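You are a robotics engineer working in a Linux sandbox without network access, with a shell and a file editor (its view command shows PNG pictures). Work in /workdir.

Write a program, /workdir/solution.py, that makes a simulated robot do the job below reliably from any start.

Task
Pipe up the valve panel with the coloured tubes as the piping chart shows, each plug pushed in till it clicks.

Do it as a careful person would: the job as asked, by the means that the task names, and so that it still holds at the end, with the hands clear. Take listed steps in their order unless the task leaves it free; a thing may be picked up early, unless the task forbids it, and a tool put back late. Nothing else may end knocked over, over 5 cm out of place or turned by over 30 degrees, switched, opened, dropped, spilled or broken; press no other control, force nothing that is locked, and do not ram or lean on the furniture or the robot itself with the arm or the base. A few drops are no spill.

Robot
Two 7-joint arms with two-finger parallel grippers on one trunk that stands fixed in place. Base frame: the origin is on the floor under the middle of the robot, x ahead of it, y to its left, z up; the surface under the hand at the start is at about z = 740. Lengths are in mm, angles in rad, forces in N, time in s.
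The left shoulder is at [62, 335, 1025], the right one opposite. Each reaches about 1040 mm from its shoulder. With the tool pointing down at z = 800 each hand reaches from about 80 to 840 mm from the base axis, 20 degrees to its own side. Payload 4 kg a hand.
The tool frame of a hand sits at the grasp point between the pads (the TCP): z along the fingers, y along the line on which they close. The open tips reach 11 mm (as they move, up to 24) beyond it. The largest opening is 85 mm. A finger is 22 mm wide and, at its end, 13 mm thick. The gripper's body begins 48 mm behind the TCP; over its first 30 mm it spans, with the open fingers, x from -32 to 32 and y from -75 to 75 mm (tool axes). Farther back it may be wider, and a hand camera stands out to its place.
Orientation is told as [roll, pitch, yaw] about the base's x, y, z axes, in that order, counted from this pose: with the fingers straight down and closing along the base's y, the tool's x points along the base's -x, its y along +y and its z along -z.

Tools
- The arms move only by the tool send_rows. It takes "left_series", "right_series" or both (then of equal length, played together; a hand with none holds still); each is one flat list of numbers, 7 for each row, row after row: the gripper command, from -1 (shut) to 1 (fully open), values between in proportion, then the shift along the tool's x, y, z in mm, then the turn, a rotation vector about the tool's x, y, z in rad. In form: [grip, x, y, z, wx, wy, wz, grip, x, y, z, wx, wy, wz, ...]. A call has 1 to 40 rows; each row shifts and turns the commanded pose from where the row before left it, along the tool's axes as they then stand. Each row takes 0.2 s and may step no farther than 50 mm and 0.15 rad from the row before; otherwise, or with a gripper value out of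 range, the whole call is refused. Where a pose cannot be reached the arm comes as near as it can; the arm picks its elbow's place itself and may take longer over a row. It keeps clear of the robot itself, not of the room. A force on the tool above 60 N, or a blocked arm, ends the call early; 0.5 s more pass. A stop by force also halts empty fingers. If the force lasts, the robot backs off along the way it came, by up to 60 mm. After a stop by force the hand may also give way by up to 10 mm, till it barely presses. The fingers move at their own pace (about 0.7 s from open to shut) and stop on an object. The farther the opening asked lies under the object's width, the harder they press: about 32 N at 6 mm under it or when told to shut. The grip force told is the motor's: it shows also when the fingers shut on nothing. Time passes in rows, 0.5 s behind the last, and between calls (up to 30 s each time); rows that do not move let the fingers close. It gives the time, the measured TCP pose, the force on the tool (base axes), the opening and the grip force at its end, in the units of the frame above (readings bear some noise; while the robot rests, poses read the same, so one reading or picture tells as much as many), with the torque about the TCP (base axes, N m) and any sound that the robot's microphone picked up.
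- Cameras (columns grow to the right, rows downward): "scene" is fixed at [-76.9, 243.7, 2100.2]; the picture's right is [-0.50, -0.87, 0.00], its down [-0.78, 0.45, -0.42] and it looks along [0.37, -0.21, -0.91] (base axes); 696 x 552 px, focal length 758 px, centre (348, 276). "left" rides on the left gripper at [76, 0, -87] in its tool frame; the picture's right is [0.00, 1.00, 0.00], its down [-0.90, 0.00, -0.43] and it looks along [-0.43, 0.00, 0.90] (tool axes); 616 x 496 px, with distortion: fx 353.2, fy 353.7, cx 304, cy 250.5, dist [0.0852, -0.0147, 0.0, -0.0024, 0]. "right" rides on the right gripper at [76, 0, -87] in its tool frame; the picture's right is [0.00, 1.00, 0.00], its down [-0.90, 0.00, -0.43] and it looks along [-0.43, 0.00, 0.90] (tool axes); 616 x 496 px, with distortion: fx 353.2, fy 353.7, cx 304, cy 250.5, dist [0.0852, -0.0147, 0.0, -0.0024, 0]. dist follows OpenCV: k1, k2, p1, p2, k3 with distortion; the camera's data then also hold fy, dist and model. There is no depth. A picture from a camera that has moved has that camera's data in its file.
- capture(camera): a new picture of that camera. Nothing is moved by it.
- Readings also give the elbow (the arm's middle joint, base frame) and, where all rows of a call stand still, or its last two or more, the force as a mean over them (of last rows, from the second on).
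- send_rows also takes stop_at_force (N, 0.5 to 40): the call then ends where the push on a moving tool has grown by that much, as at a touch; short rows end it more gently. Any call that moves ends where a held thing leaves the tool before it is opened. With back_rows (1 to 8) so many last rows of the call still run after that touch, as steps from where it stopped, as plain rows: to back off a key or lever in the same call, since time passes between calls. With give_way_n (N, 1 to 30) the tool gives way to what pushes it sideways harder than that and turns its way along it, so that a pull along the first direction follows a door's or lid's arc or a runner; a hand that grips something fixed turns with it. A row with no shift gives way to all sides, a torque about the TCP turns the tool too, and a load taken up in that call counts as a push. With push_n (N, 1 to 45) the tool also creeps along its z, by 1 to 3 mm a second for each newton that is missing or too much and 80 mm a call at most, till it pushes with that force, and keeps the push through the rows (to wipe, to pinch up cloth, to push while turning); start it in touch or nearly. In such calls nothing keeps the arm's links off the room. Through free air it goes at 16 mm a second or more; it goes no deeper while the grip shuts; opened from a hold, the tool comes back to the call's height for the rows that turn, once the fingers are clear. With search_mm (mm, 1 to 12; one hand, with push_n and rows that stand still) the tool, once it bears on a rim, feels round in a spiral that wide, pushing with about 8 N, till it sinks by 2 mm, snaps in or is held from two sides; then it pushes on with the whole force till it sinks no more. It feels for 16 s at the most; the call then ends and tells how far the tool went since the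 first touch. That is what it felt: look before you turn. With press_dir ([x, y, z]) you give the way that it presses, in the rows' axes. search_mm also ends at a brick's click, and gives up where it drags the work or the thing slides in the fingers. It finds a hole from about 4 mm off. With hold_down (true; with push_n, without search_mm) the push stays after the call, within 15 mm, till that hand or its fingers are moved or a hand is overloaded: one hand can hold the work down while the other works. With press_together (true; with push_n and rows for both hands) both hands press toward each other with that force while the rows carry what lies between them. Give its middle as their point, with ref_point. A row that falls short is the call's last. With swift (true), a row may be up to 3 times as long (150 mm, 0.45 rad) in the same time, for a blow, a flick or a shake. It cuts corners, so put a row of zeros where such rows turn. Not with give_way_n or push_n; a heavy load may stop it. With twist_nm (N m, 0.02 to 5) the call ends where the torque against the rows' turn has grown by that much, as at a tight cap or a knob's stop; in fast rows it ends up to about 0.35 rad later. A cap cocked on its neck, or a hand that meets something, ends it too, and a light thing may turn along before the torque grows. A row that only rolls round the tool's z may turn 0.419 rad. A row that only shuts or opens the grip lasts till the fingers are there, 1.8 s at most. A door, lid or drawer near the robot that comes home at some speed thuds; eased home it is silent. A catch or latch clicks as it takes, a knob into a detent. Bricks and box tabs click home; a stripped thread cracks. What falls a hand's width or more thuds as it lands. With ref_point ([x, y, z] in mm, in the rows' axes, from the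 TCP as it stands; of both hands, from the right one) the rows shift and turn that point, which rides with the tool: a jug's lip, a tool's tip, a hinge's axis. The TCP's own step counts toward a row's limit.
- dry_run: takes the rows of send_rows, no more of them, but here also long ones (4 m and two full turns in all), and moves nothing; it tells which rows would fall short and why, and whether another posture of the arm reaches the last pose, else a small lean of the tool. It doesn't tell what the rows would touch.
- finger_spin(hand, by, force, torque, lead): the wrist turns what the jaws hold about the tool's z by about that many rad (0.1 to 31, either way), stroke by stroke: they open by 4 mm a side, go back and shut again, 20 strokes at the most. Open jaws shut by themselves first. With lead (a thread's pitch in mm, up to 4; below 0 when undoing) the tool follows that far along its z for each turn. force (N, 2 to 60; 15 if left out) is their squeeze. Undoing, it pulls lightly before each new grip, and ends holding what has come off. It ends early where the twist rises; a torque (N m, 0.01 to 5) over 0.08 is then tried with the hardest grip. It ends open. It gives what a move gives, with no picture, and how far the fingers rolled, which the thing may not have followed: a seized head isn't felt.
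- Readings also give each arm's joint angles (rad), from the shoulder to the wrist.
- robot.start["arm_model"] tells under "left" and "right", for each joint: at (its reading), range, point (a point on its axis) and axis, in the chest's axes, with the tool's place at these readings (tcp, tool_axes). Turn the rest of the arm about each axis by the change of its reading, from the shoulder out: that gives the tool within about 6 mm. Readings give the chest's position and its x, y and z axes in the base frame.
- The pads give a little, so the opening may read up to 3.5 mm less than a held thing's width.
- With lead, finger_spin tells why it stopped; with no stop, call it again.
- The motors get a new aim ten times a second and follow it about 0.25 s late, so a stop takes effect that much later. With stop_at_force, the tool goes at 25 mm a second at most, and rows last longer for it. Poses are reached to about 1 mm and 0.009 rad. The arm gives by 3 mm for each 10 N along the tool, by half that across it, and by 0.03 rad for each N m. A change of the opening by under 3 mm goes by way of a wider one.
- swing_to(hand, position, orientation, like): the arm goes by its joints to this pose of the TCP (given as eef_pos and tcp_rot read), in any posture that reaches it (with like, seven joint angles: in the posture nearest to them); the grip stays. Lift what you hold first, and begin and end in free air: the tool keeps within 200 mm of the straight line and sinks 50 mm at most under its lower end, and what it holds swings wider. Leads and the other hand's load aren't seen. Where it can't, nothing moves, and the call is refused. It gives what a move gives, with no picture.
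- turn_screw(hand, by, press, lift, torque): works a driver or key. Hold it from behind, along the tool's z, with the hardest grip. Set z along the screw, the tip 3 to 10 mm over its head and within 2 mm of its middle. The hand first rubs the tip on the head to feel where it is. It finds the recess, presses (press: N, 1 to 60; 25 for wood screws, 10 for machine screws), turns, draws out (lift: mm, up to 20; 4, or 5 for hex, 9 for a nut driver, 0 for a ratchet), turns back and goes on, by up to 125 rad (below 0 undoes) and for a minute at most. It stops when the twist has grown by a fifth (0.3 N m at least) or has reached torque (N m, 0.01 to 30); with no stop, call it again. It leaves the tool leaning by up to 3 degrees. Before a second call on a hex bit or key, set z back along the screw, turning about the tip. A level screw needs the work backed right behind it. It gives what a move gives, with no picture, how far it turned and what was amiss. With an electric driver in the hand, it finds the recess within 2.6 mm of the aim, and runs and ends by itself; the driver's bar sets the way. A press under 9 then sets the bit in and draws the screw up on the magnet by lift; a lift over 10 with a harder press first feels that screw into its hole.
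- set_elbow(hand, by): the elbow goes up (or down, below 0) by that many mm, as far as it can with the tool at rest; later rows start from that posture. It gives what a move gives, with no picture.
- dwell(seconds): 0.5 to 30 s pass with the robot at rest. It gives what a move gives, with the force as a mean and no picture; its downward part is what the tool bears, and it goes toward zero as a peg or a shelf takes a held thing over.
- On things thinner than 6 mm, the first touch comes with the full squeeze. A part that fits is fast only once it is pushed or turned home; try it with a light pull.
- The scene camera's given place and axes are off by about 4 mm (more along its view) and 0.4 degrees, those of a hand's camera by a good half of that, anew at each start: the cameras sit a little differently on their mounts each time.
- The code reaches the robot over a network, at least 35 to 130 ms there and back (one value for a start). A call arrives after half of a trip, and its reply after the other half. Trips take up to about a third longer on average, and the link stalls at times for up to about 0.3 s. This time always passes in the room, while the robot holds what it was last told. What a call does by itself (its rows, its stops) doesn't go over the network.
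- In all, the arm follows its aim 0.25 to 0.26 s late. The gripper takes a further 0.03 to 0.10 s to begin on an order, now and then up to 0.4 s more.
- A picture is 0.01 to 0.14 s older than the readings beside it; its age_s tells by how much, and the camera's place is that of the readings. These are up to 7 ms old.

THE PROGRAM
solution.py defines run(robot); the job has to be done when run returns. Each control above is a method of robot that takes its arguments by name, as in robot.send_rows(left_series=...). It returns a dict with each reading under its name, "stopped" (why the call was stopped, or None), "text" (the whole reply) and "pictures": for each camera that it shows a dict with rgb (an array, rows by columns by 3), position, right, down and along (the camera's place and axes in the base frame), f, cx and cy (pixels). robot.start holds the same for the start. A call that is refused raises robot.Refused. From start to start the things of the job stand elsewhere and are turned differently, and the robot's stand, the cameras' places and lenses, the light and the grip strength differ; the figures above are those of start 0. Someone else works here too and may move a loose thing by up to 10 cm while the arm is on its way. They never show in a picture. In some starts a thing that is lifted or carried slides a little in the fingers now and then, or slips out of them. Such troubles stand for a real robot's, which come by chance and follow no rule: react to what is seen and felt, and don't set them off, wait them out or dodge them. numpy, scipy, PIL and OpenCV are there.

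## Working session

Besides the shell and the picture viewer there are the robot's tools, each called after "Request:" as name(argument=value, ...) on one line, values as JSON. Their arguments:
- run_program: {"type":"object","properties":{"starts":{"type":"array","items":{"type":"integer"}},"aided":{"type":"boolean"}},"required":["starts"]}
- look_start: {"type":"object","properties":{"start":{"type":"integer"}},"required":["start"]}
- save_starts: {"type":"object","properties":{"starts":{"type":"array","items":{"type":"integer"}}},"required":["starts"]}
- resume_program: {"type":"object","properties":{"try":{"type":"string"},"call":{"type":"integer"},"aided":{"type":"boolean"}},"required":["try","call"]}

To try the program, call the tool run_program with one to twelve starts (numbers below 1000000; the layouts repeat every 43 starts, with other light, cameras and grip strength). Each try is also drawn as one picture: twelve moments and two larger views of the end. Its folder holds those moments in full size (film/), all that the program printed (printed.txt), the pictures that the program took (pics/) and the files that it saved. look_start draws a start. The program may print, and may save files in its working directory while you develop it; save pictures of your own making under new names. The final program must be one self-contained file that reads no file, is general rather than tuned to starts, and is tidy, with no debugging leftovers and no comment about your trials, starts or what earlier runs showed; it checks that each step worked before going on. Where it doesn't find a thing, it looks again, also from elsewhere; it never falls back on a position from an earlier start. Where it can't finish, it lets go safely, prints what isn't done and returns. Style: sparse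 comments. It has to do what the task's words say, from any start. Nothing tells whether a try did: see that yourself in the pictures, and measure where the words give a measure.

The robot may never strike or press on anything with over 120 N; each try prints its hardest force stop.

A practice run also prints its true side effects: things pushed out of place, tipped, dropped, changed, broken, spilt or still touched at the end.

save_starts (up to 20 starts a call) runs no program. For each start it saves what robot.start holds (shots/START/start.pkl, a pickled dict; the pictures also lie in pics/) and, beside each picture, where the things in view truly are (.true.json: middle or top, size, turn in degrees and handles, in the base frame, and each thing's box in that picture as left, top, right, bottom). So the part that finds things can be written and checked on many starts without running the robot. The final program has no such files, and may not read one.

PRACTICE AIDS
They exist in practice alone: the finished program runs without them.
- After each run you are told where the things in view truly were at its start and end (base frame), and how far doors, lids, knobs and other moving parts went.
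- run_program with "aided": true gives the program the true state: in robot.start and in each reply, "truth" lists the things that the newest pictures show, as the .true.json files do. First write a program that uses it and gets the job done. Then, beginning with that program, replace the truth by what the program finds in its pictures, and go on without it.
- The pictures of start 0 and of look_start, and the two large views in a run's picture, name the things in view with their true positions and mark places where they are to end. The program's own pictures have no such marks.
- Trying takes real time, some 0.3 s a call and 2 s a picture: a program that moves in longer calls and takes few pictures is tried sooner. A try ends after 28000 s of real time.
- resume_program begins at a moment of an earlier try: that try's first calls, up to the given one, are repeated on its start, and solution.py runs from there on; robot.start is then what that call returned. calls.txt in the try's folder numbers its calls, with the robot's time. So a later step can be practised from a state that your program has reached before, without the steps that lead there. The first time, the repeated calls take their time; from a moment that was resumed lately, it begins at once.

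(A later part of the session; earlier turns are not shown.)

```bash
cd /workdir; cat dev/core.py dev/view.py dev/dbg.py dev/inject.py
```

```text
import numpy as np
import cv2
from scipy import ndimage, optimize
from scipy.spatial.transform import Rotation

UP = np.array([0.0, 0.0, 1.0])
DOWNWARD = np.diag([-1.0, 1.0, -1.0])
SLANT = np.radians(45)
MID_YAW = {'left': np.radians(-205), 'right': np.radians(-120)}
OTHER = {'left': 'right', 'right': 'left'}


def unit(v):
    return np.asarray(v, float) / np.linalg.norm(v)


def wrap(angle):
    return (angle + np.pi) % (2 * np.pi) - np.pi


def rotation(vector):
    return Rotation.from_rotvec(vector).as_matrix()


def rotvec(matrix):
    return Rotation.from_matrix(matrix).as_rotvec()


def heading(angle):
    return np.array([np.cos(angle), np.sin(angle), 0.0])


def leaning(yaw, tilt):
    """Tool axes; with tilt > 0 the fingers point toward yaw and the camera is underneath."""
    return rotation(UP * yaw) @ rotation([0, -tilt, 0]) @ DOWNWARD


def lean_of(axes, hand):
    """Yaw and tilt of tool axes, the yaw counted within the span that the hand's wrist can turn through."""
    yaw = np.arctan2(-axes[0, 1], axes[1, 1])
    return MID_YAW[hand] + wrap(yaw - MID_YAW[hand]), np.arctan2(axes[:, 2] @ heading(yaw), -axes[2, 2])


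def sweep(hand, poses):
    """Key poses that lead from the first pose through the others, turning the way the wrist allows."""
    keys = []
    for (p0, axes0), (p1, axes1) in zip(poses, poses[1:]):
        a, b = np.array(lean_of(axes0, hand)), np.array(lean_of(axes1, hand))
        rolled = max(abs(axes0[2, 1]), abs(axes1[2, 1])) > 0.4
        n = 1 if rolled else int(np.ceil(max(1, abs(b - a).max() / 0.5)))
        keys += [(p0 + (p1 - p0) * i / n, leaning(*(a + (b - a) * i / n))) for i in range(1, n)] + [(p1, axes1)]
    return keys


def angle_between(axes, others):
    return np.linalg.norm(rotvec(axes.T @ others))


def aligned(axes, pin, direction):
    """The tool axes turned as little as possible so that pin (tool frame) points along direction."""
    now = axes @ pin
    hinge = np.cross(now, direction)
    return rotation(hinge / max(np.linalg.norm(hinge), 1e-9) * np.arccos(np.clip(now @ direction, -1, 1))) @ axes


class Arms:
    def __init__(self, robot):
        self.robot = robot
        self.state = robot.start
        self.gap = {hand: self.opening(hand) for hand in OTHER}
        self.sounds = []

    def call(self, tool, **arguments):
        self.state = getattr(self.robot, tool)(**arguments)
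        self.sounds += [line for line in self.state['text'].splitlines() if line.startswith('heard')]
        return self.state

    def heard(self, sound):
        """How often this sound has been heard so far."""
        return sum(line.count(sound) for line in self.sounds)

    def pose(self, hand):
        turn = Rotation.from_euler('xyz', self.state[hand + '_tcp_rot']).as_matrix()
        return np.array(self.state[hand + '_eef_pos']), turn @ DOWNWARD

    def opening(self, hand):
        return self.state[hand + '_opening']

    def force(self, hand):
        return np.array(self.state.get(hand + '_mean force', self.state[hand + '_wrist_force']))

    def row(self, hand, shift=(0, 0, 0), turn=(0, 0, 0)):
        return [float(v) for v in (min(1, self.gap[hand] / 42.5 - 1), *shift, *turn)]

    def plan(self, paths, step, turn):
        """Rows that lead one hand or both through their poses in step, easing in and out."""
        legs = {}
        for hand, poses in paths.items():
            keys = [self.pose(hand)] + sweep(hand, [self.pose(hand)] + list(poses))
            cost = [max(np.linalg.norm(b[0] - a[0]) / step, angle_between(a[1], b[1]) / turn, 1e-3)
                    for a, b in zip(keys, keys[1:])]
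            legs[hand] = keys, np.r_[0, np.cumsum(cost)]
        longest = max(marks[-1] for _, marks in legs.values())
        n = int(np.ceil(longest)) + (4 if longest > 1 else 0)
        pace = np.minimum(1, np.minimum(np.arange(n) + 0.5, n - 0.5 - np.arange(n)) / 4)
        series = {}
        for hand, (keys, marks) in legs.items():
            here, series[hand + '_series'] = keys[0], []
            for at in np.cumsum(pace) / pace.sum() * marks[-1]:
                i = min(np.searchsorted(marks, at), len(keys) - 1)
                f = (at - marks[i - 1]) / (marks[i] - marks[i - 1])
                (p0, a0), (p1, a1) = keys[i - 1], keys[i]
                p, axes = p0 + (p1 - p0) * f, a0 @ rotation(rotvec(a0.T @ a1) * f)
                series[hand + '_series'] += self.row(hand, here[1].T @ (p - here[0]), rotvec(here[1].T @ axes))
                here = p, axes
        return series

    def can_reach(self, **paths):
        try:
            self.dry = self.robot.dry_run(**self.plan(paths, 90, 0.35))['text']  #D
            return 'every row is in reach' in self.dry  #D
            return 'every row is in reach' in self.robot.dry_run(**self.plan(paths, 90, 0.35))['text']
        except self.robot.Refused:
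            self.dry = 'refused'  #D
            return False

    def can_visit(self, hand, poses):
        """Whether the hand can follow these poses and stop at each of them."""
        return all(self.can_reach(**{hand: poses[:n]}) for n in range(len(poses), 0, -1))

    def move(self, step=36.0, **paths):
        """Move if the whole way is in reach; tell whether the hands have arrived."""
        if not self.can_reach(**paths):
            return False
        series = self.plan(paths, step, min(0.125, step / 220))
        for i in range(0, max(map(len, series.values())), 280):
            if self.call('send_rows', **{name: rows[i:i + 280] for name, rows in series.items()})['stopped']:
                return False
        return all(self.is_at(hand, *poses[-1]) for hand, poses in paths.items())

    def is_at(self, hand, p, axes):
        here = self.pose(hand)
        return np.linalg.norm(here[0] - p) < 10 and angle_between(here[1], axes) < 0.06

    def nudge(self, hand, shift, rows=1, rest=0, **options):
        step = self.pose(hand)[1].T @ np.asarray(shift, float) / rows
        return self.call('send_rows', **{hand + '_series': self.row(hand, step) * rows + self.row(hand) * rest}, **options)

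    def set_gap(self, hand, gap):
        self.gap[hand] = gap
        self.call('send_rows', **{hand + '_series': self.row(hand)})

    def rest(self, seconds=0.5):
        self.call('dwell', seconds=seconds)

    def swing(self, hand, p, axes, like):
        angles = Rotation.from_matrix(axes @ DOWNWARD).as_euler('xyz')
        try:
            self.call('swing_to', hand=hand, position=p.tolist(), orientation=angles.tolist(), like=like)
        except self.robot.Refused:
            return False
        return self.is_at(hand, p, axes)


FINGER_ROW = 275


class View:
    """One hand-camera picture; mount is the camera's correction, a shift and a turn in its own axes."""

    def __init__(self, picture, mount=np.zeros(6), white=np.ones(3)):
        self.rgb = (picture['rgb'] / white).astype(np.float32)
        u, _, v = np.linalg.svd(np.column_stack([picture['right'], picture['down'], picture['along']]))
        self.given = np.array(picture['position'], float), u @ v
        self.focal = np.array([picture['f'], picture.get('fy', picture['f'])])
        self.centre = np.array([picture['cx'], picture['cy']], float)
        self.lens = np.array(picture.get('dist', np.zeros(5)), float)
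        self.remount(mount)

    def remount(self, mount):
        self.eye = self.given[0] + self.given[1] @ mount[:3]
        self.axes = self.given[1] @ rotation(mount[3:])

    def project(self, points):
        c = (points - self.eye) @ self.axes
        depth = np.maximum(c[..., 2], 1e-3)
        x, y = np.clip(c[..., 0] / depth, -1.5, 1.5), np.clip(c[..., 1] / depth, -1.5, 1.5)
        k1, k2, p1, p2, k3 = self.lens
        r = x * x + y * y
        g = 1 + r * (k1 + r * (k2 + r * k3))
        bent = np.stack([x * g + 2 * p1 * x * y + p2 * (r + 2 * x * x), y * g + p1 * (r + 2 * y * y) + 2 * p2 * x * y], -1)
        return bent * self.focal + self.centre

    def sample(self, image, points, outside=0.0):
        """The image's values where the points project."""
        pixels = self.project(points)
        return ndimage.map_coordinates(image, [pixels[..., 1], pixels[..., 0]], order=1, cval=outside)

    def rays(self, pixels):
        x = cv2.undistortPoints(((pixels - self.centre) / self.focal).reshape(-1, 1, 2), np.eye(3), self.lens)[:, 0]
        d = np.c_[x, np.ones(len(x))] @ self.axes.T
        return d / np.linalg.norm(d, axis=1)[:, None]

    def likeness(self, colour):
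        """Per pixel, from 0 to 1, how well it matches a tube colour or the pins' brass."""
        r, g, b = np.moveaxis(self.rgb, 2, 0)
        value, low, high = {
            'red': lambda: ((r - np.maximum(g, b)) / (r + 20), 0.22, 0.42),
            'blue': lambda: (np.minimum(b - r, 2.5 * (b - g)) / (b + 20), 0.33, 0.48),
            'yellow': lambda: (np.minimum(g - b, 2 * (r - b)) / (r + 20), 0.2, 0.42),
            'brass': lambda: (np.minimum(r - b, 1.6 * (g - b)) / (r + 20), 0.16, 0.34),
        }[colour]()
        return np.clip((value - low) / (high - low), 0, 1)

    def blueness(self):
        r, g, b = np.moveaxis(self.rgb, 2, 0)
        return (b - r) / (r + g + b + 60)


def plane(x0, x1, y0, y1, z, step=1.0):
    x, y = np.meshgrid(np.arange(x0, x1, step), np.arange(y0, y1, step), indexing='ij')
    return np.stack([x, y, np.full_like(x, z)], -1)


import pickle
LOG = open('log.txt', 'w')
def log(*a):
    print(*[np.round(x, 2).tolist() if isinstance(x, (np.ndarray, float)) else x for x in a], file=LOG, flush=True)
_call = Arms.call
def _logged(self, tool, **k):
    r = _call(self, tool, **k)
    self.ncall = getattr(self, 'ncall', 0) + 1
    hands = [h for h in ('left', 'right') if h + '_series' in k or k.get('hand') == h] or ['left', 'right']
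    extra = [l for l in r['text'].splitlines() if not l.startswith(('left', 'right', 'chest', 'clock'))]
    if r['stopped'] and 'as much as was asked' not in r['stopped']: log('STOP t%.0f' % r['clock'], r['stopped'][:160])
    if 'heard' in r['text'] and 'snap' not in r['text']: log('SOUND t%.0f' % r['clock'], *[l for l in extra if 'heard' in l])
    if tool == 'dwell': hands = hands[:1]
    for h in hands:
        log('  t%.1f' % r['clock'], h[0], r[h + '_eef_pos'], np.degrees(lean_of(self.pose(h)[1], h)).round().astype(int).tolist(),
            'F', r.get(h + '_mean force', r[h + '_wrist_force']), 'o', r[h + '_opening'], 'q', np.round(r[h + '_joint angles'], 1).tolist(), 'ez', round(r[h + '_elbow'][2]), *extra)
    return r
Arms.call = _logged
_reach = Arms.can_reach
def _lreach(self, **paths):
    ok = _reach(self, **paths)
    if not ok: log('NOREACH', *[x for h, p in paths.items() for x in (h, p[-1][0].round(), np.degrees(lean_of(p[-1][1], h)).round())], self.dry[:150])
    return ok
Arms.can_reach = _lreach
NPIC = [0]
def cap(A, c, tag='', **extra):
    r = A.robot.capture(camera=c); NPIC[0] += 1
    name = f'c{NPIC[0]:03d}_{c}_{tag}'
    pickle.dump(dict(r, state={k: v for k, v in A.state.items() if k not in ('pictures', 'truth')}, **extra), open(name + '.pkl', 'wb'))
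    log('pic', name); A.truth = r.get('truth', [])
    return r
def truly(A, p):
    T = [t for t in A.truth if 'plug' in t['name']]
    if not T: return ''
    t = min(T, key=lambda t: np.linalg.norm(t['centre'] - p))
    return 'TRUE %s tilt %s' % (np.round(t['centre'] - p, 1).tolist(), t.get('tilt'))

import sys as _sys
# (tubes piped so far, caller, nth move of that caller): hands that lose their plug after that move
FAULTS = {(0, 'bring', 1): ['left'], (1, 'plug_front', 1): ['right'], (2, 'hand_over', 1): ['left'],
          (3, 'bring', 3): ['left'], (4, 'plug_front', 2): ['right'], (5, 'hand_over', 2): ['left']}
_seen = {}
_move = Job.move
def _faulty(self, step=36.0, **paths):
    _move(self, step, **paths)
    key = sum(p is not None for p in self.plugs[0]), _sys._getframe(1).f_code.co_name
    _seen[key] = _seen.get(key, 0) + 1
    for hand in FAULTS.get(key + (_seen[key],), []):
        log('SOUND INJECT', hand, key)
        self.arms.set_gap(hand, 30); self.arms.set_gap(hand, 0)
    self.check_grips()
Job.move = _faulty
_connect = Job.connect
def _shifted(self, column):
    if column == 3 and SHIFT:
        keep, self.survey = self.survey, lambda: None
        self.shift_panel(1, 32)
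        self.survey = keep
    _connect(self, column)
Job.connect = _shifted
SHIFT = True
```

```bash
cd /workdir; cat dev/panel.py dev/plugs.py; cat ev.sh lf.sh show.py ed.py
```

```text
TABLE_Z = 740.0
PANEL_HEIGHT, PORT_PITCH, ROW_GAP = 46.0, 56.0, 92.0


def port_grid(x, y, yaw):
    """Ports as [row, column]: front row first, columns from the robot's left."""
    back, right = heading(yaw), heading(yaw - np.pi / 2)
    return (np.array([x, y, TABLE_Z + PANEL_HEIGHT]) + (np.arange(2) - 0.5)[:, None, None] * ROW_GAP * back
            + (np.arange(6) - 2.5)[:, None] * PORT_PITCH * right)


def ring_response(view, grid, step):
    """How much each point of a level grid looks like the middle of a port's blue ring."""
    k = np.arange(-int(12 / step), int(12 / step) + 1) * step
    r = np.hypot(*np.meshgrid(k, k))
    ring, inner, outer = (np.clip((half - abs(r - mid)) / step + 0.5, 0, 1) for mid, half in ((7, 1.3), (0, 4.5), (10.8, 1.2)))
    blue = view.sample(view.blueness(), grid).astype(np.float32)
    ring, inner, outer = (cv2.filter2D(blue, -1, (m / m.sum()).astype(np.float32)) for m in (ring, inner, outer))
    return ring - np.maximum(outer, (inner + outer) / 2)


def plug_response(view, grid, colour):
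    """How much each point of a level grid looks like a port with a plug of this colour in it."""
    paint = view.sample(view.likeness(colour), grid + 14 * UP).astype(np.float32)
    return 0.08 * cv2.morphologyEx(paint, cv2.MORPH_OPEN, cv2.getStructuringElement(cv2.MORPH_ELLIPSE, (9, 9)))


def find_panel(views, plugs):
    """The panel's x, y and yaw, or None; plugs tells for each port the colour of the plug in it, if any."""
    grid = plane(300, 850, -450, 450, TABLE_Z + PANEL_HEIGHT)
    maps, peaks = {}, {}
    for plug in set(plugs):
        layers = [plug_response(v, grid, plug) if plug else ndimage.maximum_filter(ring_response(v, grid, 1.0), 5) for v in views]
        maps[plug] = smooth = ndimage.gaussian_filter(np.max(layers, 0), 3 if plug else 2)
        peaks[plug] = grid[(smooth == ndimage.maximum_filter(smooth, 15)) & (smooth > 0.025)][:, :2]
    best, found = 0, None
    for yaw in np.radians(np.arange(-45, 45.1, 0.5)):
        layout = port_grid(0, 0, yaw).reshape(12, 3)[:, :2]
        middles = np.vstack([peaks[plug] - offset for plug, offset in zip(plugs, layout)])
        score = sum(np.minimum(ndimage.map_coordinates(maps[plug], (middles + offset - grid[0, 0, :2]).T, order=1), 0.08)
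                    for plug, offset in zip(plugs, layout))
        if len(score) and score.max() > best:
            best, found = score.max(), np.r_[middles[score.argmax()], yaw]
    if found is None:
        return None
    seen = [maps[plug][tuple((port - grid[0, 0])[:2].astype(int))] > 0.03 if plug else any(find_ring(v, port, 12) is not None for v in views)
            for plug, port in zip(plugs, port_grid(*found).reshape(12, 3))]
    return found if sum(seen) >= 11 else None


def find_ring(view, port, reach=7.0):
    """Where the ring near a port appears, as a point at the port's height; None if it is not seen."""
    step, half = 0.5, reach + 13
    grid = plane(port[0] - half, port[0] + half, port[1] - half, port[1] + half, port[2], step)
    response = ring_response(view, grid, step)
    response[np.linalg.norm(grid - port, axis=2) > reach] = 0
    weight = np.maximum(0, response - 0.8 * response.max())
    seen = (grid * weight[..., None]).sum((0, 1)) / max(weight.sum(), 1e-9)
    return seen if response.max() > 0.035 and np.linalg.norm(seen - port) < reach - 1 else None


def fit_panel(views, rough, plugs, mounts):
    """Fit the port grid and both cameras' mounts to the rings of the free ports; views maps hand to pictures."""
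    ports = port_grid(*rough).reshape(12, 3)
    sightings = []
    for k, hand in enumerate(views):
        for view in views[hand]:
            rings = {i: find_ring(view, port, 12) for i, port in enumerate(ports) if not plugs[i]}
            rings = {i: view.project(ring) for i, ring in rings.items() if ring is not None}
            if rings:
                sightings.append((k, view, list(rings), np.array(list(rings.values()))))
    mount_error, reading_error = np.repeat([2.0, 0.004], 3), np.repeat([0.7, 0.002], 3)
    known = np.array([mounts[hand] for hand in views])
    spread = np.r_[10, 10, 0.05, np.tile(mount_error, 2), np.tile(reading_error, len(sightings))]

    def misfit(x):
        grid, errors, offsets = port_grid(*(rough + x[:3])).reshape(12, 3), [x / spread], x[3:].reshape(-1, 6)
        for i, (k, view, which, pixels) in enumerate(sightings):
            view.remount(known[k] + offsets[k] + offsets[2 + i])
            errors.append(np.arcsinh((view.project(grid[which]) - pixels) / 0.5).ravel())
        return np.concatenate(errors)

    x = optimize.least_squares(misfit, np.zeros(len(spread)), x_scale=spread).x
    return rough + x[:3], dict(zip(views, known + x[3:15].reshape(2, 6)))


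def white_of(views, ports):
    """A camera's colour cast, from the grey front block between the ports."""
    between = (ports[0, 1:] + ports[0, :-1]) / 2
    greys = np.vstack([np.stack([v.sample(v.rgb[..., k], between) for k in range(3)], -1) for v in views])
    grey = np.median(greys[greys.sum(1) > 0.6 * greys.sum(1).max()], 0)
    return grey / grey.mean()


# A plug along its axis, from its middle toward the pin's tip.
BODY_BACK, BODY_FRONT, PIN_TIP = -14.5, 7.5, 20.5
BODY_RADIUS, PIN_RADIUS, COLLAR_RADIUS = 7.1, 3.0, 4.2
LYING_Z = TABLE_Z + 6.5
COLOURS = ('red', 'blue', 'yellow')


class TableMap:
    """The tubes' colours as they lie on the table, merged from some views."""

    def __init__(self, views, x0, x1, y0, y1):
        self.views, self.grid = views, plane(x0, x1, y0, y1, LYING_Z)
        rating = []
        for view in views:
            sight = np.ones(view.rgb.shape[:2], np.float32)
            sight[FINGER_ROW:] = 0.01
            down = (view.eye[2] - LYING_Z) / np.linalg.norm(self.grid - view.eye, axis=2)
            rating.append(view.sample(cv2.erode(sight, np.ones((9, 9)), borderValue=0), self.grid) * down)
        choice = np.argmax(rating, 0)
        self.layers = {c: np.choose(choice, [v.sample(v.likeness(c), self.grid) for v in views]) for c in COLOURS + ('brass',)}
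        self.layers['anything'] = np.max(list(self.layers.values()), 0)
        disc = cv2.getStructuringElement(cv2.MORPH_ELLIPSE, (11, 11))
        self.layers['plugs'] = cv2.morphologyEx(self.layers['anything'], cv2.MORPH_OPEN, disc)

    def at(self, layer, middle, yaw, along, across):
        """Values on a patch laid out from plugs' middles, along and across their axes."""
        s, w = (v.ravel() for v in np.meshgrid(along, across))
        c, n = np.cos(yaw)[..., None], np.sin(yaw)[..., None]
        x = (middle[..., 0] - self.grid[0, 0, 0])[..., None] + s * c - w * n
        y = (middle[..., 1] - self.grid[0, 0, 1])[..., None] + s * n + w * c
        return ndimage.map_coordinates(layer, [x, y], order=1)

    def plugs(self, colour):
        """(middle, yaw of the pin, score) of each lying plug of this colour."""
        paint, brass = self.layers[colour], self.layers['brass']
        thick = ndimage.gaussian_filter(paint, 4)
        peaks = (thick == ndimage.maximum_filter(thick, 7)) & (thick > 0.6)
        yaw = np.radians(np.arange(0, 360, 4.0))[:, None]
        found = []
        for peak in self.grid[peaks][np.argsort(-thick[peaks])][:40]:
            near = peak + plane(-4, 5, -4, 5, 0, 1.0).reshape(-1, 3)
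            middle = near + 3.5 * np.stack([np.cos(yaw), np.sin(yaw), 0 * yaw], -1)

            def mean(layer, along, across):
                return self.at(layer, middle, yaw, along, across).mean(-1)

            body = mean(paint, np.linspace(-13, 6, 6), [-5.5, -2, 2, 5.5])
            score = (body - 0.4 * mean(paint, np.linspace(-13, 6, 4), [-9.5, 9.5])
                     - 0.4 * mean(paint, [-17, 10.5], [-6.5, 6.5]) - 0.3 * mean(paint, [-18.5, -17], [-1, 1])
                     + 0.4 * mean(brass, [10, 13, 16, 18], [-1, 1]) + 0.3 * mean(paint, [-23, -26, -29, -32], [0])
                     - 0.15 * mean(paint, [25, 29, 33], [0]))
            i, j = np.unravel_index(score.argmax(), score.shape)
            if score[i, j] > 0.85 and body[i, j] > 0.7:
                found.append((middle[i, j], yaw[i, 0], score[i, j]))
        found.sort(key=lambda plug: -plug[2])
        return [a for i, a in enumerate(found) if all(np.linalg.norm(a[0] - b[0]) > 12 for b in found[:i])]

    def strands(self, colour):
        """(point, yaw) along the lying tubes of this colour."""
        paint = self.layers[colour]
        points = self.grid[::2, ::2][paint[::2, ::2] > 0.6]
        if not len(points):
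            return []
        yaw = np.radians(np.arange(0, 180, 7.5))[:, None]
        along = np.arange(-18, 19, 4)
        score = self.at(paint, points, yaw, along, [0]).mean(-1) - self.at(paint, points, yaw, along, [-5, 5]).mean(-1)
        return [(p, yaw[i, 0]) for p, i, best in zip(points, score.argmax(0), score.max(0)) if best > 0.6]

    def burden(self, colour, middle, yaw):
        """How much other tubes touch or cross the tube behind this plug, counting more near the plug."""
        point, course, total = middle - 20 * heading(yaw), yaw + np.pi, 0
        turns = np.linspace(-0.45, 0.45, 13)
        for weight in np.linspace(1, 0.1, 22):
            fit = self.at(self.layers[colour], point, course + turns, np.arange(3, 22, 2), [0]).mean(-1) - 0.3 * abs(turns)
            course += turns[fit.argmax()]
            point = point + 8 * heading(course)
            total += weight * self.cover('anything', point, course, [-2, 2], np.array([5.5, 7.5]))
        return total

    def cover(self, layer, middle, yaw, along, across):
        """How much of two patches, one on each side of a line, is covered."""
        return self.at(self.layers[layer], middle, np.array(yaw), along, np.r_[-across, across]).mean()


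class PlugSight:
    """The pixels of one view around a plug, to be matched with its outline."""

    def __init__(self, view, colour, middle, axis, margin, hidden=None, before=None, weights=(1, 1)):
        ends = view.project(middle + np.outer([BODY_BACK, PIN_TIP], axis))
        self.pixel = np.linalg.norm(middle - view.eye) / view.focal[0]
        reach = (BODY_RADIUS + margin) / self.pixel
        low = np.maximum(ends.min(0) - reach, 0).astype(int)
        high = np.minimum(ends.max(0) + reach, view.rgb.shape[1::-1]).astype(int)
        stride = 2 if self.pixel < 0.4 else 1
        pixels = np.mgrid[low[0]:max(high[0], low[0]):stride, low[1]:max(high[1], low[1]):stride].reshape(2, -1).T
        self.eye, self.rays = view.eye, view.rays(pixels) if len(pixels) else np.zeros((0, 3))
        keep = np.ones(len(pixels), bool) if hidden is None else ~hidden(self.eye, self.rays)
        if before is not None:
            clutter = cv2.dilate(np.maximum(before.likeness(colour), before.likeness('brass')), np.ones((3, 3)))
            keep &= clutter[pixels[:, 1], pixels[:, 0]] < 0.3
        self.rays, (u, v) = self.rays[keep], pixels[keep].T
        self.weights, self.alike = weights, 0.5 * (colour == 'yellow')
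        self.paint = view.likeness(colour)[v, u]
        self.brass = cv2.morphologyEx(view.likeness('brass'), cv2.MORPH_CLOSE, np.ones((3, 3)))[v, u]

    def outline(self, middle, axis, blur):
        """Per pixel, how much of the coloured body and of the pin shows."""
        normal = np.cross(self.rays, axis)
        cos = np.maximum(np.linalg.norm(normal, axis=1), 0.05)
        sin, offset = self.rays @ axis, self.eye - middle
        across = abs(normal @ offset) / cos
        along = (offset @ axis - sin * (self.rays @ offset)) / cos ** 2

        def cylinder(radius, start, end):
            cap = np.sqrt(np.maximum(radius ** 2 - across ** 2, 0)) * abs(sin)
            return np.minimum(radius - across, np.minimum(along - start, end - along) * cos + cap)

        tip = PIN_RADIUS - np.hypot(across, (along - np.clip(along, BODY_FRONT, PIN_TIP - PIN_RADIUS)) * cos)
        body, collar, pin = (0.5 + 0.5 * np.tanh(d / max(blur, self.pixel)) for d in (
            cylinder(BODY_RADIUS, BODY_BACK, BODY_FRONT), cylinder(COLLAR_RADIUS, -PIN_TIP, BODY_BACK), tip))
        return (body * (1 - collar), pin * (1 - body)) if offset @ axis < 0 else (body * (1 - pin), pin)

    def misfit(self, middle, axis, blur):
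        body, pin = self.outline(middle, axis, blur)
        return np.r_[self.weights[0] * (self.paint - body - self.alike * pin),
                     self.weights[1] * (self.brass - pin - (self.alike > 0) * body)]

    def match(self, middle, axis):
        """Shares of the body's and the pin's outline that show the right colour."""
        body, pin = self.outline(middle, axis, 0)
        return [seen @ share / (share.sum() + 5) for seen, share in ((self.paint, body), (self.brass, pin))]


def fit_plug(sights, place, spread, start=None):
    """Fit place(x) -> (middle, axis) to the sights, and tell the misfit; x is expected to stray from 0 by spread."""
    x = np.zeros(len(spread)) if start is None else np.array(start, float)
    for blur in (2.5, 1.2, 0.5):
        fit = optimize.least_squares(lambda x: np.concatenate([s.misfit(*place(x), blur) for s in sights] + [x / spread]),
                                     x, x_scale=spread, max_nfev=25, ftol=1e-4)
        x = fit.x
    return (*place(x), fit.cost)
for r in "$@"; do echo "## $r"; grep -E '^(===|SETBACK|STOP|SOUND|TURN|GRASP|INSERT [a-z]* \[\]|pinch|SWING)' /workdir/runs/$r/log.txt | cut -c1-${W:-130} | sed 's/=== TUBE/T/' | awk '/^TURN/{k=$3" "$5" "$7; if(k!=last){if(o)print ""; printf "TURN tilt %s az %s yaw %s:",$3,$5,$7}; printf " %s=%s",$8,$9; last=k; o=1; next} {last=""} /^GRASP tilt [0-9] twist 0/{next} /^T /{printf "%s%s", (o?"":"| "), $0 " | "; o=1; next} {if(o)print ""; o=0; print}'; echo; done
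grep -v '^pic' /workdir/runs/$1/log.txt | sed 's/ q \[[^]]*\] ez [0-9]*//' | awk -v a=$2 -v b=$3 '/^  t[0-9]/{t=substr($1,2)+0} t>=a&&t<=b' | cut -c1-${4:-170}
import pickle,sys,glob,cv2
from mont import mont
d=sys.argv[1]; ims=[]
for a in sys.argv[4:]:
    fs=sorted(glob.glob(f'runs/{d}/c{int(a):03d}_*.pkl' if a.isdigit() else f'runs/{d}/c*_{a}.pkl'))
    for f in fs:
        im=list(pickle.load(open(f,'rb'))['pictures'].values())[0]['rgb'][...,::-1].copy()
        cv2.putText(im,f.split('/')[-1][:-4],(4,16),0,.55,(0,255,255),1); ims.append(im)
mont(ims,int(sys.argv[2]),'v/a.png',float(sys.argv[3]))
class Ed:
    def __init__(s,p): s.p='/workdir/dev/'+p; s.s=open(s.p).read()
    def rep(s,a,b,all=False):
        assert a in s.s,a
        s.s=s.s.replace(a,b) if all else s.s.replace(a,b,1)
    def between(s,a,b,new):
        i=s.s.index(a); j=s.s.index(b,i) if b else len(s.s); s.s=s.s[:i]+new+s.s[j:]
    def __enter__(s): return s
    def __exit__(s,t,*a):
        if t is None: open(s.p,'w').write(s.s)
```

```bash
cd /workdir; sed -n 272,303p dev/job.py; sh ev.sh 044_start65 044_start70 044_start71 044_start73
```

```text
        return (table.cover('anything', middle, yaw, np.arange(-17, -4, 1.5), across)
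                + 2 * table.cover('plugs', middle, yaw, np.arange(-25, 5, 2), across))

    def tried(self, point):
        return sum(np.linalg.norm(point - p) < 15 for p in self.attempted)

    def look_closely(self, hand, poses, point, yaw):
        """Hover short of some poses on the table and map what lies around point; None if they are out of reach."""
        p, axes = poses[0]
        above = p + 70 * UP - 45 * heading(yaw)
        path = [(above + 100 * UP, axes), (above, axes)]
        if not self.arms.can_visit(hand, path + poses):
            return None
        self.attempted.append(point)
        self.move(**{hand: path})
        self.arms.rest()
        return TableMap([self.view(hand, 'p')], point[0] - 70, point[0] + 70, point[1] - 70, point[1] + 70)

    def descend(self, hand, pose):
        """Bring the fingertips down until they touch the table."""
        p, axes = pose
        self.move(**{hand: [(p + 40 * UP, axes), (p + 14 * UP, axes)]})
        for _ in range(3):
            self.arms.nudge(hand, (p[2] - 4 - self.arms.pose(hand)[0][2]) * UP, rows=6, stop_at_force=2.5)
            height = self.arms.pose(hand)[0][2] - p[2]
            log('touch', height)  #D
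            if height < 3:
                break
        if height > 7:
            raise Setback('the fingers came down on something')
        self.arms.nudge(hand, UP)

## 044_start65
| T 6 red t85 | 
SOUND INJECT left (0, 'bring')
INSERT left []
INSERT left []
INSERT left []
INSERT left []
SETBACK t229 the plug sits askew in the hand [12.8, 12.9]
pinch left [420.34, 100.09, 746.5] 2.1 shift [-100.0, 0.0, 0.0]
| T 5 red t448 | 
TURN tilt 58 az -28 yaw -80: -75=1.6 -50=1.6 -25=1.7 0=1.8 25=2.5
TURN tilt 57 az -100 yaw -155: 0=9.0 25=1.6 50=1.7 75=2.3 100=9.6
TURN tilt 56 az -101 yaw -130: -25=9.5 0=1.0 25=1.5 50=1.7 75=2.3
GRASP tilt 57 twist 57 off 2
SETBACK t584 the plug sits askew in the hand [12.9, 14.5]
SWING unwind left [-0.656, 0.374, -0.195, 1.595, -0.677, 1.48, -1.108]
TURN tilt 58 az 73 yaw -90: -75=2.6 -50=2.1 -25=1.6 0=1.0 25=1.5
TURN tilt 58 az 74 yaw -90: -75=2.6 -50=2.1 -25=1.6 0=1.1 25=1.5
GRASP tilt 58 twist 60 off 0
INSERT left []
INSERT left []
INSERT left []
INSERT left []
INSERT left []
INSERT left []
SETBACK t795 the plug does not click in [12.7, 14.8]
TURN tilt 78 az 126 yaw -80: -75=2.4 -50=2.3 -25=9.5 0=9.0 25=9.5
TURN tilt 78 az 77 yaw -130: -25=2.3 0=1.7 25=9.5 50=9.5 75=9.6
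GRASP tilt 78 twist 95 off 0
SETBACK t908 a move did not get there [12.9, 14.8]
TURN tilt 77 az 150 yaw -90: -75=2.1 -50=9.5 -25=9.5 0=9.0 25=9.5
TURN tilt 78 az 76 yaw -165: 0=1.5 25=9.5 50=9.5 75=9.6 100=9.6
GRASP tilt 78 twist 88 off 0
SOUND INJECT right (1, 'plug_front')
SWING unwind right [-0.356, 0.047, -0.22, 1.799, 0.129, 0.869, 2.869]
| T 3 blue t1065 | 
SOUND INJECT left (2, 'hand_over')
SOUND t1104 heard: thud, thud
SETBACK t1105 the left hand has no plug [0.0, 85.0]
| T 4 blue t1269 | 
SWING unwind left [-0.674, 0.37, -0.22, 1.6, -0.672, 1.468, -1.115]
SOUND JOG 32 [-7.45, 6.11, -18.56] [22.91, 155.48, 80.9] 44.4 [0.05, 0.17, -1.96]
SOUND LOWER [-12.68, 9.76, -0.76] [24.67, 157.32, 57.3]
SOUND MOVED [568.91, -13.64, -0.05]
SOUND INJECT left (3, 'bring')
SETBACK t1417 the left hand has no plug [0.0, 13.5]
SWING unwind right [-0.492, 0.058, -0.372, 1.791, 0.155, 0.88, 2.843]
TURN tilt 51 az 81 yaw -90: -75=2.3 -50=1.8 -25=1.4 0=0.9 25=1.3
TURN tilt 54 az 82 yaw -90: -75=2.3 -50=1.7 -25=1.5 0=0.9 25=1.4
GRASP tilt 49 twist 51 off 1
| T 1 yellow t1600 | 
SOUND INJECT right (4, 'plug_front')
SOUND t1706 heard: thud
SETBACK t1707 the right hand has no plug [24.6, 0.0]
SOUND t1740 heard: pop
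TURN tilt 39 az -22 yaw -90: -75=1.3 -50=1.4 -25=1.5 0=1.5 25=1.9
TURN tilt 40 az -96 yaw -165: 0=0.9 25=1.3 50=1.5 75=2.0 100=9.6
GRASP tilt 40 twist 50 off 0
| T 2 yellow t1874 | 
SOUND INJECT left (5, 'hand_over')
SOUND t1931 heard: thud, thud
SETBACK t1932 the left hand has no plug [0.1, 85.1]
TURN tilt 51 az 178 yaw -90: -75=1.4 -50=9.5 -25=9.5 0=9.0 25=9.5
TURN tilt 48 az 112 yaw -165: 0=0.8 25=9.5 50=9.5 75=9.6 100=9.6
GRASP tilt 48 twist 48 off 1
INSERT right []
INSERT right []
INSERT right []
INSERT right []
INSERT right []
INSERT right []
SETBACK t2178 the plug does not click in [24.6, 13.3]
SOUND t2219 heard: pop
TURN tilt 28 az 117 yaw -80: -75=1.3 -50=1.0 -25=0.9 0=0.5 25=0.9
GRASP tilt 32 twist 33 off 1

## 044_start70
| T 6 red t81 | 
STOP t104 stopped in row 9 (left hand): the held thing left the tool; the commanded pose is now the measured one
SETBACK t104 the left hand has no plug [0.0, 24.3]
SOUND INJECT left (0, 'bring')
| T 5 red t256 | 
STOP t283 stopped in row 17 (left hand): the held thing left the tool; the commanded pose is now the measured one
SOUND t283 heard: thud
SETBACK t283 the left hand has no plug [0.0, 24.0]
SOUND INJECT right (1, 'plug_front')
SETBACK t397 the right hand has no plug [24.2, 6.6]
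SOUND t403 heard: thud
SOUND t428 heard: pop
TURN tilt 37 az -8 yaw -80: -75=1.2 -50=1.1 -25=1.3 0=1.2 25=2.1
TURN tilt 35 az -60 yaw -130: -25=1.1 0=0.6 25=1.2 50=1.5 75=2.2
GRASP tilt 34 twist 35 off 2
SETBACK t528 the right hand has no plug [23.7, 2.7]
SOUND t559 heard: pop
TURN tilt 26 az 18 yaw -90: -75=1.0 -50=1.0 -25=1.4 0=1.4 25=0.9
TURN tilt 25 az 41 yaw -65: -100=1.0 -75=1.1 -50=1.2 -25=1.8 0=0.4
GRASP tilt 26 twist 26 off 0
| T 3 blue t673 | 
SOUND INJECT left (2, 'hand_over')
SOUND t710 heard: thud
SETBACK t712 the left hand has no plug [0.2, 85.1]
| T 4 blue t867 | 
STOP t883 stopped in row 5 (left hand): the held thing left the tool; the commanded pose is now the measured one
SOUND JOG 32 [0.28, 0.4, -0.36] [31.68, 149.15, 83.4] 0.0 [0.02, -0.01, -0.02]
SOUND LOWER [0.28, 0.4, -0.36] [31.68, 149.15, 83.4]
TURN tilt 47 az -182 yaw -80: -75=1.4 -50=9.5 -25=9.5 0=9.0 25=9.5
TURN tilt 47 az 103 yaw -155: 0=0.8 25=9.5 50=9.5 75=9.6 100=9.6
GRASP tilt 48 twist 48 off 0
SOUND INJECT left (3, 'bring')
SETBACK t980 the left hand has no plug [3.0, 13.0]
SWING unwind left [-0.665, 0.372, -0.211, 1.595, -0.672, 1.475, -1.115]
SWING unwind right [-0.553, 0.061, -0.431, 1.787, 0.152, 0.881, 2.85]
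pinch left [494.66, 15.78, 746.5] 1.2 shift [-77.78, 205.06, 0.0]
TURN tilt 53 az 124 yaw -90: -75=1.6 -50=1.4 -25=1.4 0=9.0 25=9.5
TURN tilt 49 az 98 yaw -115: -50=1.5 -25=1.3 0=0.9 25=9.5 50=9.5
GRASP tilt 49 twist 50 off 1
| T 1 yellow t1210 | 
SOUND INJECT right (4, 'plug_front')
SOUND t1309 heard: thud
SETBACK t1310 the right hand has no plug [23.3, 0.0]
SOUND t1342 heard: pop
TURN tilt 41 az -29 yaw -90: -75=1.3 -50=1.4 -25=1.5 0=1.2 25=9.5
GRASP tilt 41 twist 84 off 1
| T 2 yellow t1449 | 
SOUND INJECT left (5, 'hand_over')
SOUND t1491 heard: thud
SETBACK t1492 the left hand has no plug [0.2, 84.7]
TURN tilt 44 az 34 yaw -90: -75=1.8 -50=2.2 -25=1.9 0=0.9 25=1.3
GRASP tilt 43 twist 53 off 1

## 044_start71
| T 6 red t84 | 
SOUND INJECT left (0, 'bring')
INSERT left []
SETBACK t197 a move did not get there [13.2, 13.2]
SOUND t199 heard: thud
GRASP tilt 14 twist 16 off 6
SETBACK t266 a move did not get there [13.2, 13.1]
GRASP tilt 17 twist 41 off 36
SETBACK t349 a move did not get there [13.2, 13.2]
GRASP tilt 16 twist 15 off 1
SETBACK t424 a move did not get there [13.2, 13.1]
SWING unwind left [-0.641, 0.374, -0.175, 1.593, -0.682, 1.487, -1.107]
| T 5 red t597 | 
GRASP tilt 16 twist 16 off 1
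INSERT left []
SETBACK t713 a move did not get there [13.1, 12.8]
TURN tilt 67 az -172 yaw -90: -75=9.6 -50=9.5 -25=9.5 0=9.0 25=9.5 -75=9.6 -50=9.5 -25=9.5 0=9.0 25=9.5
GRASP tilt 69 twist 0 off 69
SETBACK t776 the right hand has no plug [13.1, 0.2]
STOP t782 stopped in row 11 (right hand): the arm was blocked (hand on the other arm); the commanded pose is now the measured one
SWING t782 right [0.895, 0.412, -0.463, 1.682, 0.956, 1.114, 1.178]
TURN tilt 68 az -162 yaw -81: -75=9.6 -50=9.5 -25=9.5 0=9.0 25=9.5 -75=9.6 -50=9.5 -25=9.5 0=9.0 25=9.5
GRASP tilt 69 twist 0 off 69
SOUND INJECT right (1, 'plug_front')
SETBACK t874 the right hand has no plug [24.0, 0.0]
SETBACK t896 a move did not get there [24.0, 23.9]
SETBACK t916 a move did not get there [29.9, 23.9]
SETBACK t936 a move did not get there [29.9, 23.9]
SETBACK t956 a move did not get there [29.9, 23.9]
SETBACK t976 a move did not get there [29.9, 23.9]
| T 3 blue t989 | T 4 blue t1141 | 
SOUND JOG 32 [-4.56, 3.63, -18.99] [24.73, 155.96, 76.4] 45.3 [-0.06, 0.06, -1.45]
SOUND LOWER [-12.44, 9.03, -2.93] [25.2, 159.98, 57.9]
SOUND MOVED [608.27, -105.32, -0.14]
SOUND INJECT left (2, 'hand_over')
SOUND t1253 heard: thud, thud
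SETBACK t1254 the left hand has no plug [0.1, 85.1]
TURN tilt 47 az 150 yaw -90: -50=1.3 -25=9.5 0=9.0 25=9.5
TURN tilt 44 az 102 yaw -140: 0=0.8 25=9.5 50=9.5 75=9.6
GRASP tilt 46 twist 46 off 1
| T 1 yellow t1418 | 
SOUND INJECT left (3, 'bring')
SETBACK t1487 the left hand has no plug [0.1, 13.2]
| T 2 yellow t1650 | 
TURN tilt 47 az 86 yaw -80: -75=2.1 -50=1.6 -25=1.4 0=0.8 25=1.3
TURN tilt 48 az 86 yaw -80: -75=2.1 -50=1.8 -25=1.4 0=0.8 25=1.3
GRASP tilt 47 twist 48 off 0
SOUND INJECT right (4, 'plug_front')
SETBACK t1772 the right hand has no plug [23.8, 0.1]
SETBACK t1793 a move did not get there [23.8, 23.8]
SETBACK t1813 a move did not get there [29.5, 23.8]
SETBACK t1833 a move did not get there [29.5, 23.8]
SETBACK t1853 a move did not get there [29.5, 23.8]
SETBACK t1873 a move did not get there [29.5, 23.8]
SETBACK t1893 a move did not get there [29.5, 23.8]
SETBACK t1914 a move did not get there [29.5, 23.8]

## 044_start73
| T 6 red t83 | 
SOUND INJECT left (0, 'bring')
SETBACK t147 the left hand has no plug [6.5, 13.2]
SWING unwind right [-0.522, 0.059, -0.4, 1.787, 0.154, 0.881, 2.845]
| T 5 red t304 | 
TURN tilt 55 az 83 yaw -80: -75=2.3 -50=1.9 -25=1.7 0=1.0 25=9.5 -75=2.3 -50=1.9 -25=1.7 0=1.0 25=9.5
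GRASP tilt 54 twist 56 off 1
SETBACK t390 the plug sits askew in the hand [13.3, 14.7]
SWING unwind right [-0.466, 0.052, -0.339, 1.792, 0.143, 0.874, 2.854]
pinch right [405.28, -59.37, 746.5] 2.9 shift [-66.22, 201.28, 0.0]
TURN tilt 90 az 86 yaw -90: -75=9.6 -50=2.4 -25=2.3 0=9.0 25=9.5
TURN tilt 90 az 62 yaw -115: -50=9.5 -25=2.4 0=1.8 25=9.5 50=9.5
GRASP tilt 91 twist 104 off 1
SETBACK t560 the right hand has no plug [14.9, 0.2]
SWING unwind right [-0.401, 0.051, -0.276, 1.796, 0.147, 0.873, 2.852]
TURN tilt 77 az 92 yaw -80: -75=9.6 -50=2.5 -25=2.1 0=9.0 25=9.5
TURN tilt 77 az 66 yaw -104: -50=9.5 -25=2.4 0=1.6 25=9.5 50=9.5
GRASP tilt 76 twist 94 off 0
SETBACK t618 the right hand has no plug [14.9, 0.0]
SWING unwind right [-0.384, 0.052, -0.257, 1.792, 0.141, 0.876, 2.855]
TURN tilt 72 az 74 yaw -90: -75=9.6 -50=9.5 -25=2.0 0=1.4 25=9.5 -75=9.6 -50=9.5 -25=2.0 0=1.5 25=9.5
GRASP tilt 72 twist 83 off 1
SETBACK t675 the right hand has no plug [14.9, 0.0]
TURN tilt 84 az -76 yaw -80: -75=9.6 -50=9.5 -25=9.5 0=1.9 25=2.5
TURN tilt 82 az -76 yaw -80: -75=9.6 -50=9.5 -25=2.1 0=1.7 25=2.5
GRASP tilt 83 twist 99 off 0
INSERT left []
SOUND INJECT right (1, 'plug_front')
SOUND t850 heard: thud
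SETBACK t851 the right hand has no plug [23.8, 0.0]
SOUND t883 heard: pop
TURN tilt 63 az -63 yaw -90: -75=9.6 -50=1.6 -25=1.6 0=1.2 25=1.9 -75=9.6 -50=1.6 -25=1.6 0=1.2 25=1.9
GRASP tilt 62 twist 68 off 0
| T 3 blue t1009 | 
SOUND INJECT left (2, 'hand_over')
SOUND t1051 heard: thud, thud
SETBACK t1052 the left hand has no plug [0.1, 84.9]
TURN tilt 41 az 168 yaw -90: -75=1.3 -50=1.2 -25=9.5 0=9.0 25=9.5
TURN tilt 42 az 119 yaw -140: -25=1.2 0=0.7 25=9.5 50=9.5 75=9.6
GRASP tilt 42 twist 42 off 1
| T 4 blue t1215 | 
SWING unwind left [-0.646, 0.367, -0.183, 1.599, -0.682, 1.478, -1.103]
SOUND JOG 32 [-3.2, 6.04, -18.3] [25.15, 154.36, 85.2] 45.7 [0.01, 0.14, -0.99]
SOUND LOWER [-10.06, 9.98, -2.82] [23.75, 158.19, 62.4]
SOUND MOVED [606.81, 26.43, -0.14]
SOUND INJECT left (3, 'bring')
SETBACK t1351 the left hand has no plug [0.1, 13.0]
TURN tilt 52 az 83 yaw -90: -75=9.6 -50=1.9 -25=1.4 0=0.9 25=1.4
TURN tilt 55 az 85 yaw -90: -75=9.6 -50=1.9 -25=1.4 0=1.0 25=9.5
GRASP tilt 53 twist 52 off 0
| T 1 yellow t1519 | 
SOUND INJECT right (4, 'plug_front')
SOUND t1616 heard: thud
SETBACK t1618 the right hand has no plug [24.0, 0.0]
SOUND t1649 heard: pop
TURN tilt 39 az -21 yaw -90: -50=1.4 -25=1.5 0=1.5 25=9.5
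TURN tilt 39 az -70 yaw -140: 0=0.9 25=1.5 50=2.0 75=9.6
GRASP tilt 39 twist 49 off 1
| T 2 yellow t1771 | 
SOUND INJECT left (5, 'hand_over')
SOUND t1814 heard: thud
SETBACK t1815 the left hand has no plug [0.1, 85.0]
SETBACK t1886 no plug hangs still under the hand [15.0, 85.0]
SETBACK t1920 no plug hangs still under the hand [15.0, 85.0]
SETBACK t1955 no plug hangs still under the hand [15.0, 85.0]
TURN tilt 75 az -171 yaw -80: -75=9.6 -50=9.5 -25=9.5 0=9.0 25=9.5
GRASP tilt 73 twist 0 off 73
SETBACK t2043 the right hand has no plug [14.9, 0.0]
TURN tilt 79 az 179 yaw -90: -50=9.5 -25=9.5 0=9.0 25=9.5
GRASP tilt 79 twist 0 off 79
SETBACK t2085 the right hand has no plug [14.9, 0.0]
TURN tilt 81 az -138 yaw -80: -75=9.6 -50=9.5 -25=9.5 0=9.0 25=9.5
GRASP tilt 81 twist 0 off 81
SETBACK t2122 the right hand has no plug [14.9, 0.1]
TURN tilt 81 az -146 yaw -90: -50=9.5 -25=9.5 0=9.0 25=9.5
GRASP tilt 78 twist 0 off 78
SETBACK t2162 the right hand has no plug [14.9, 0.2]
```

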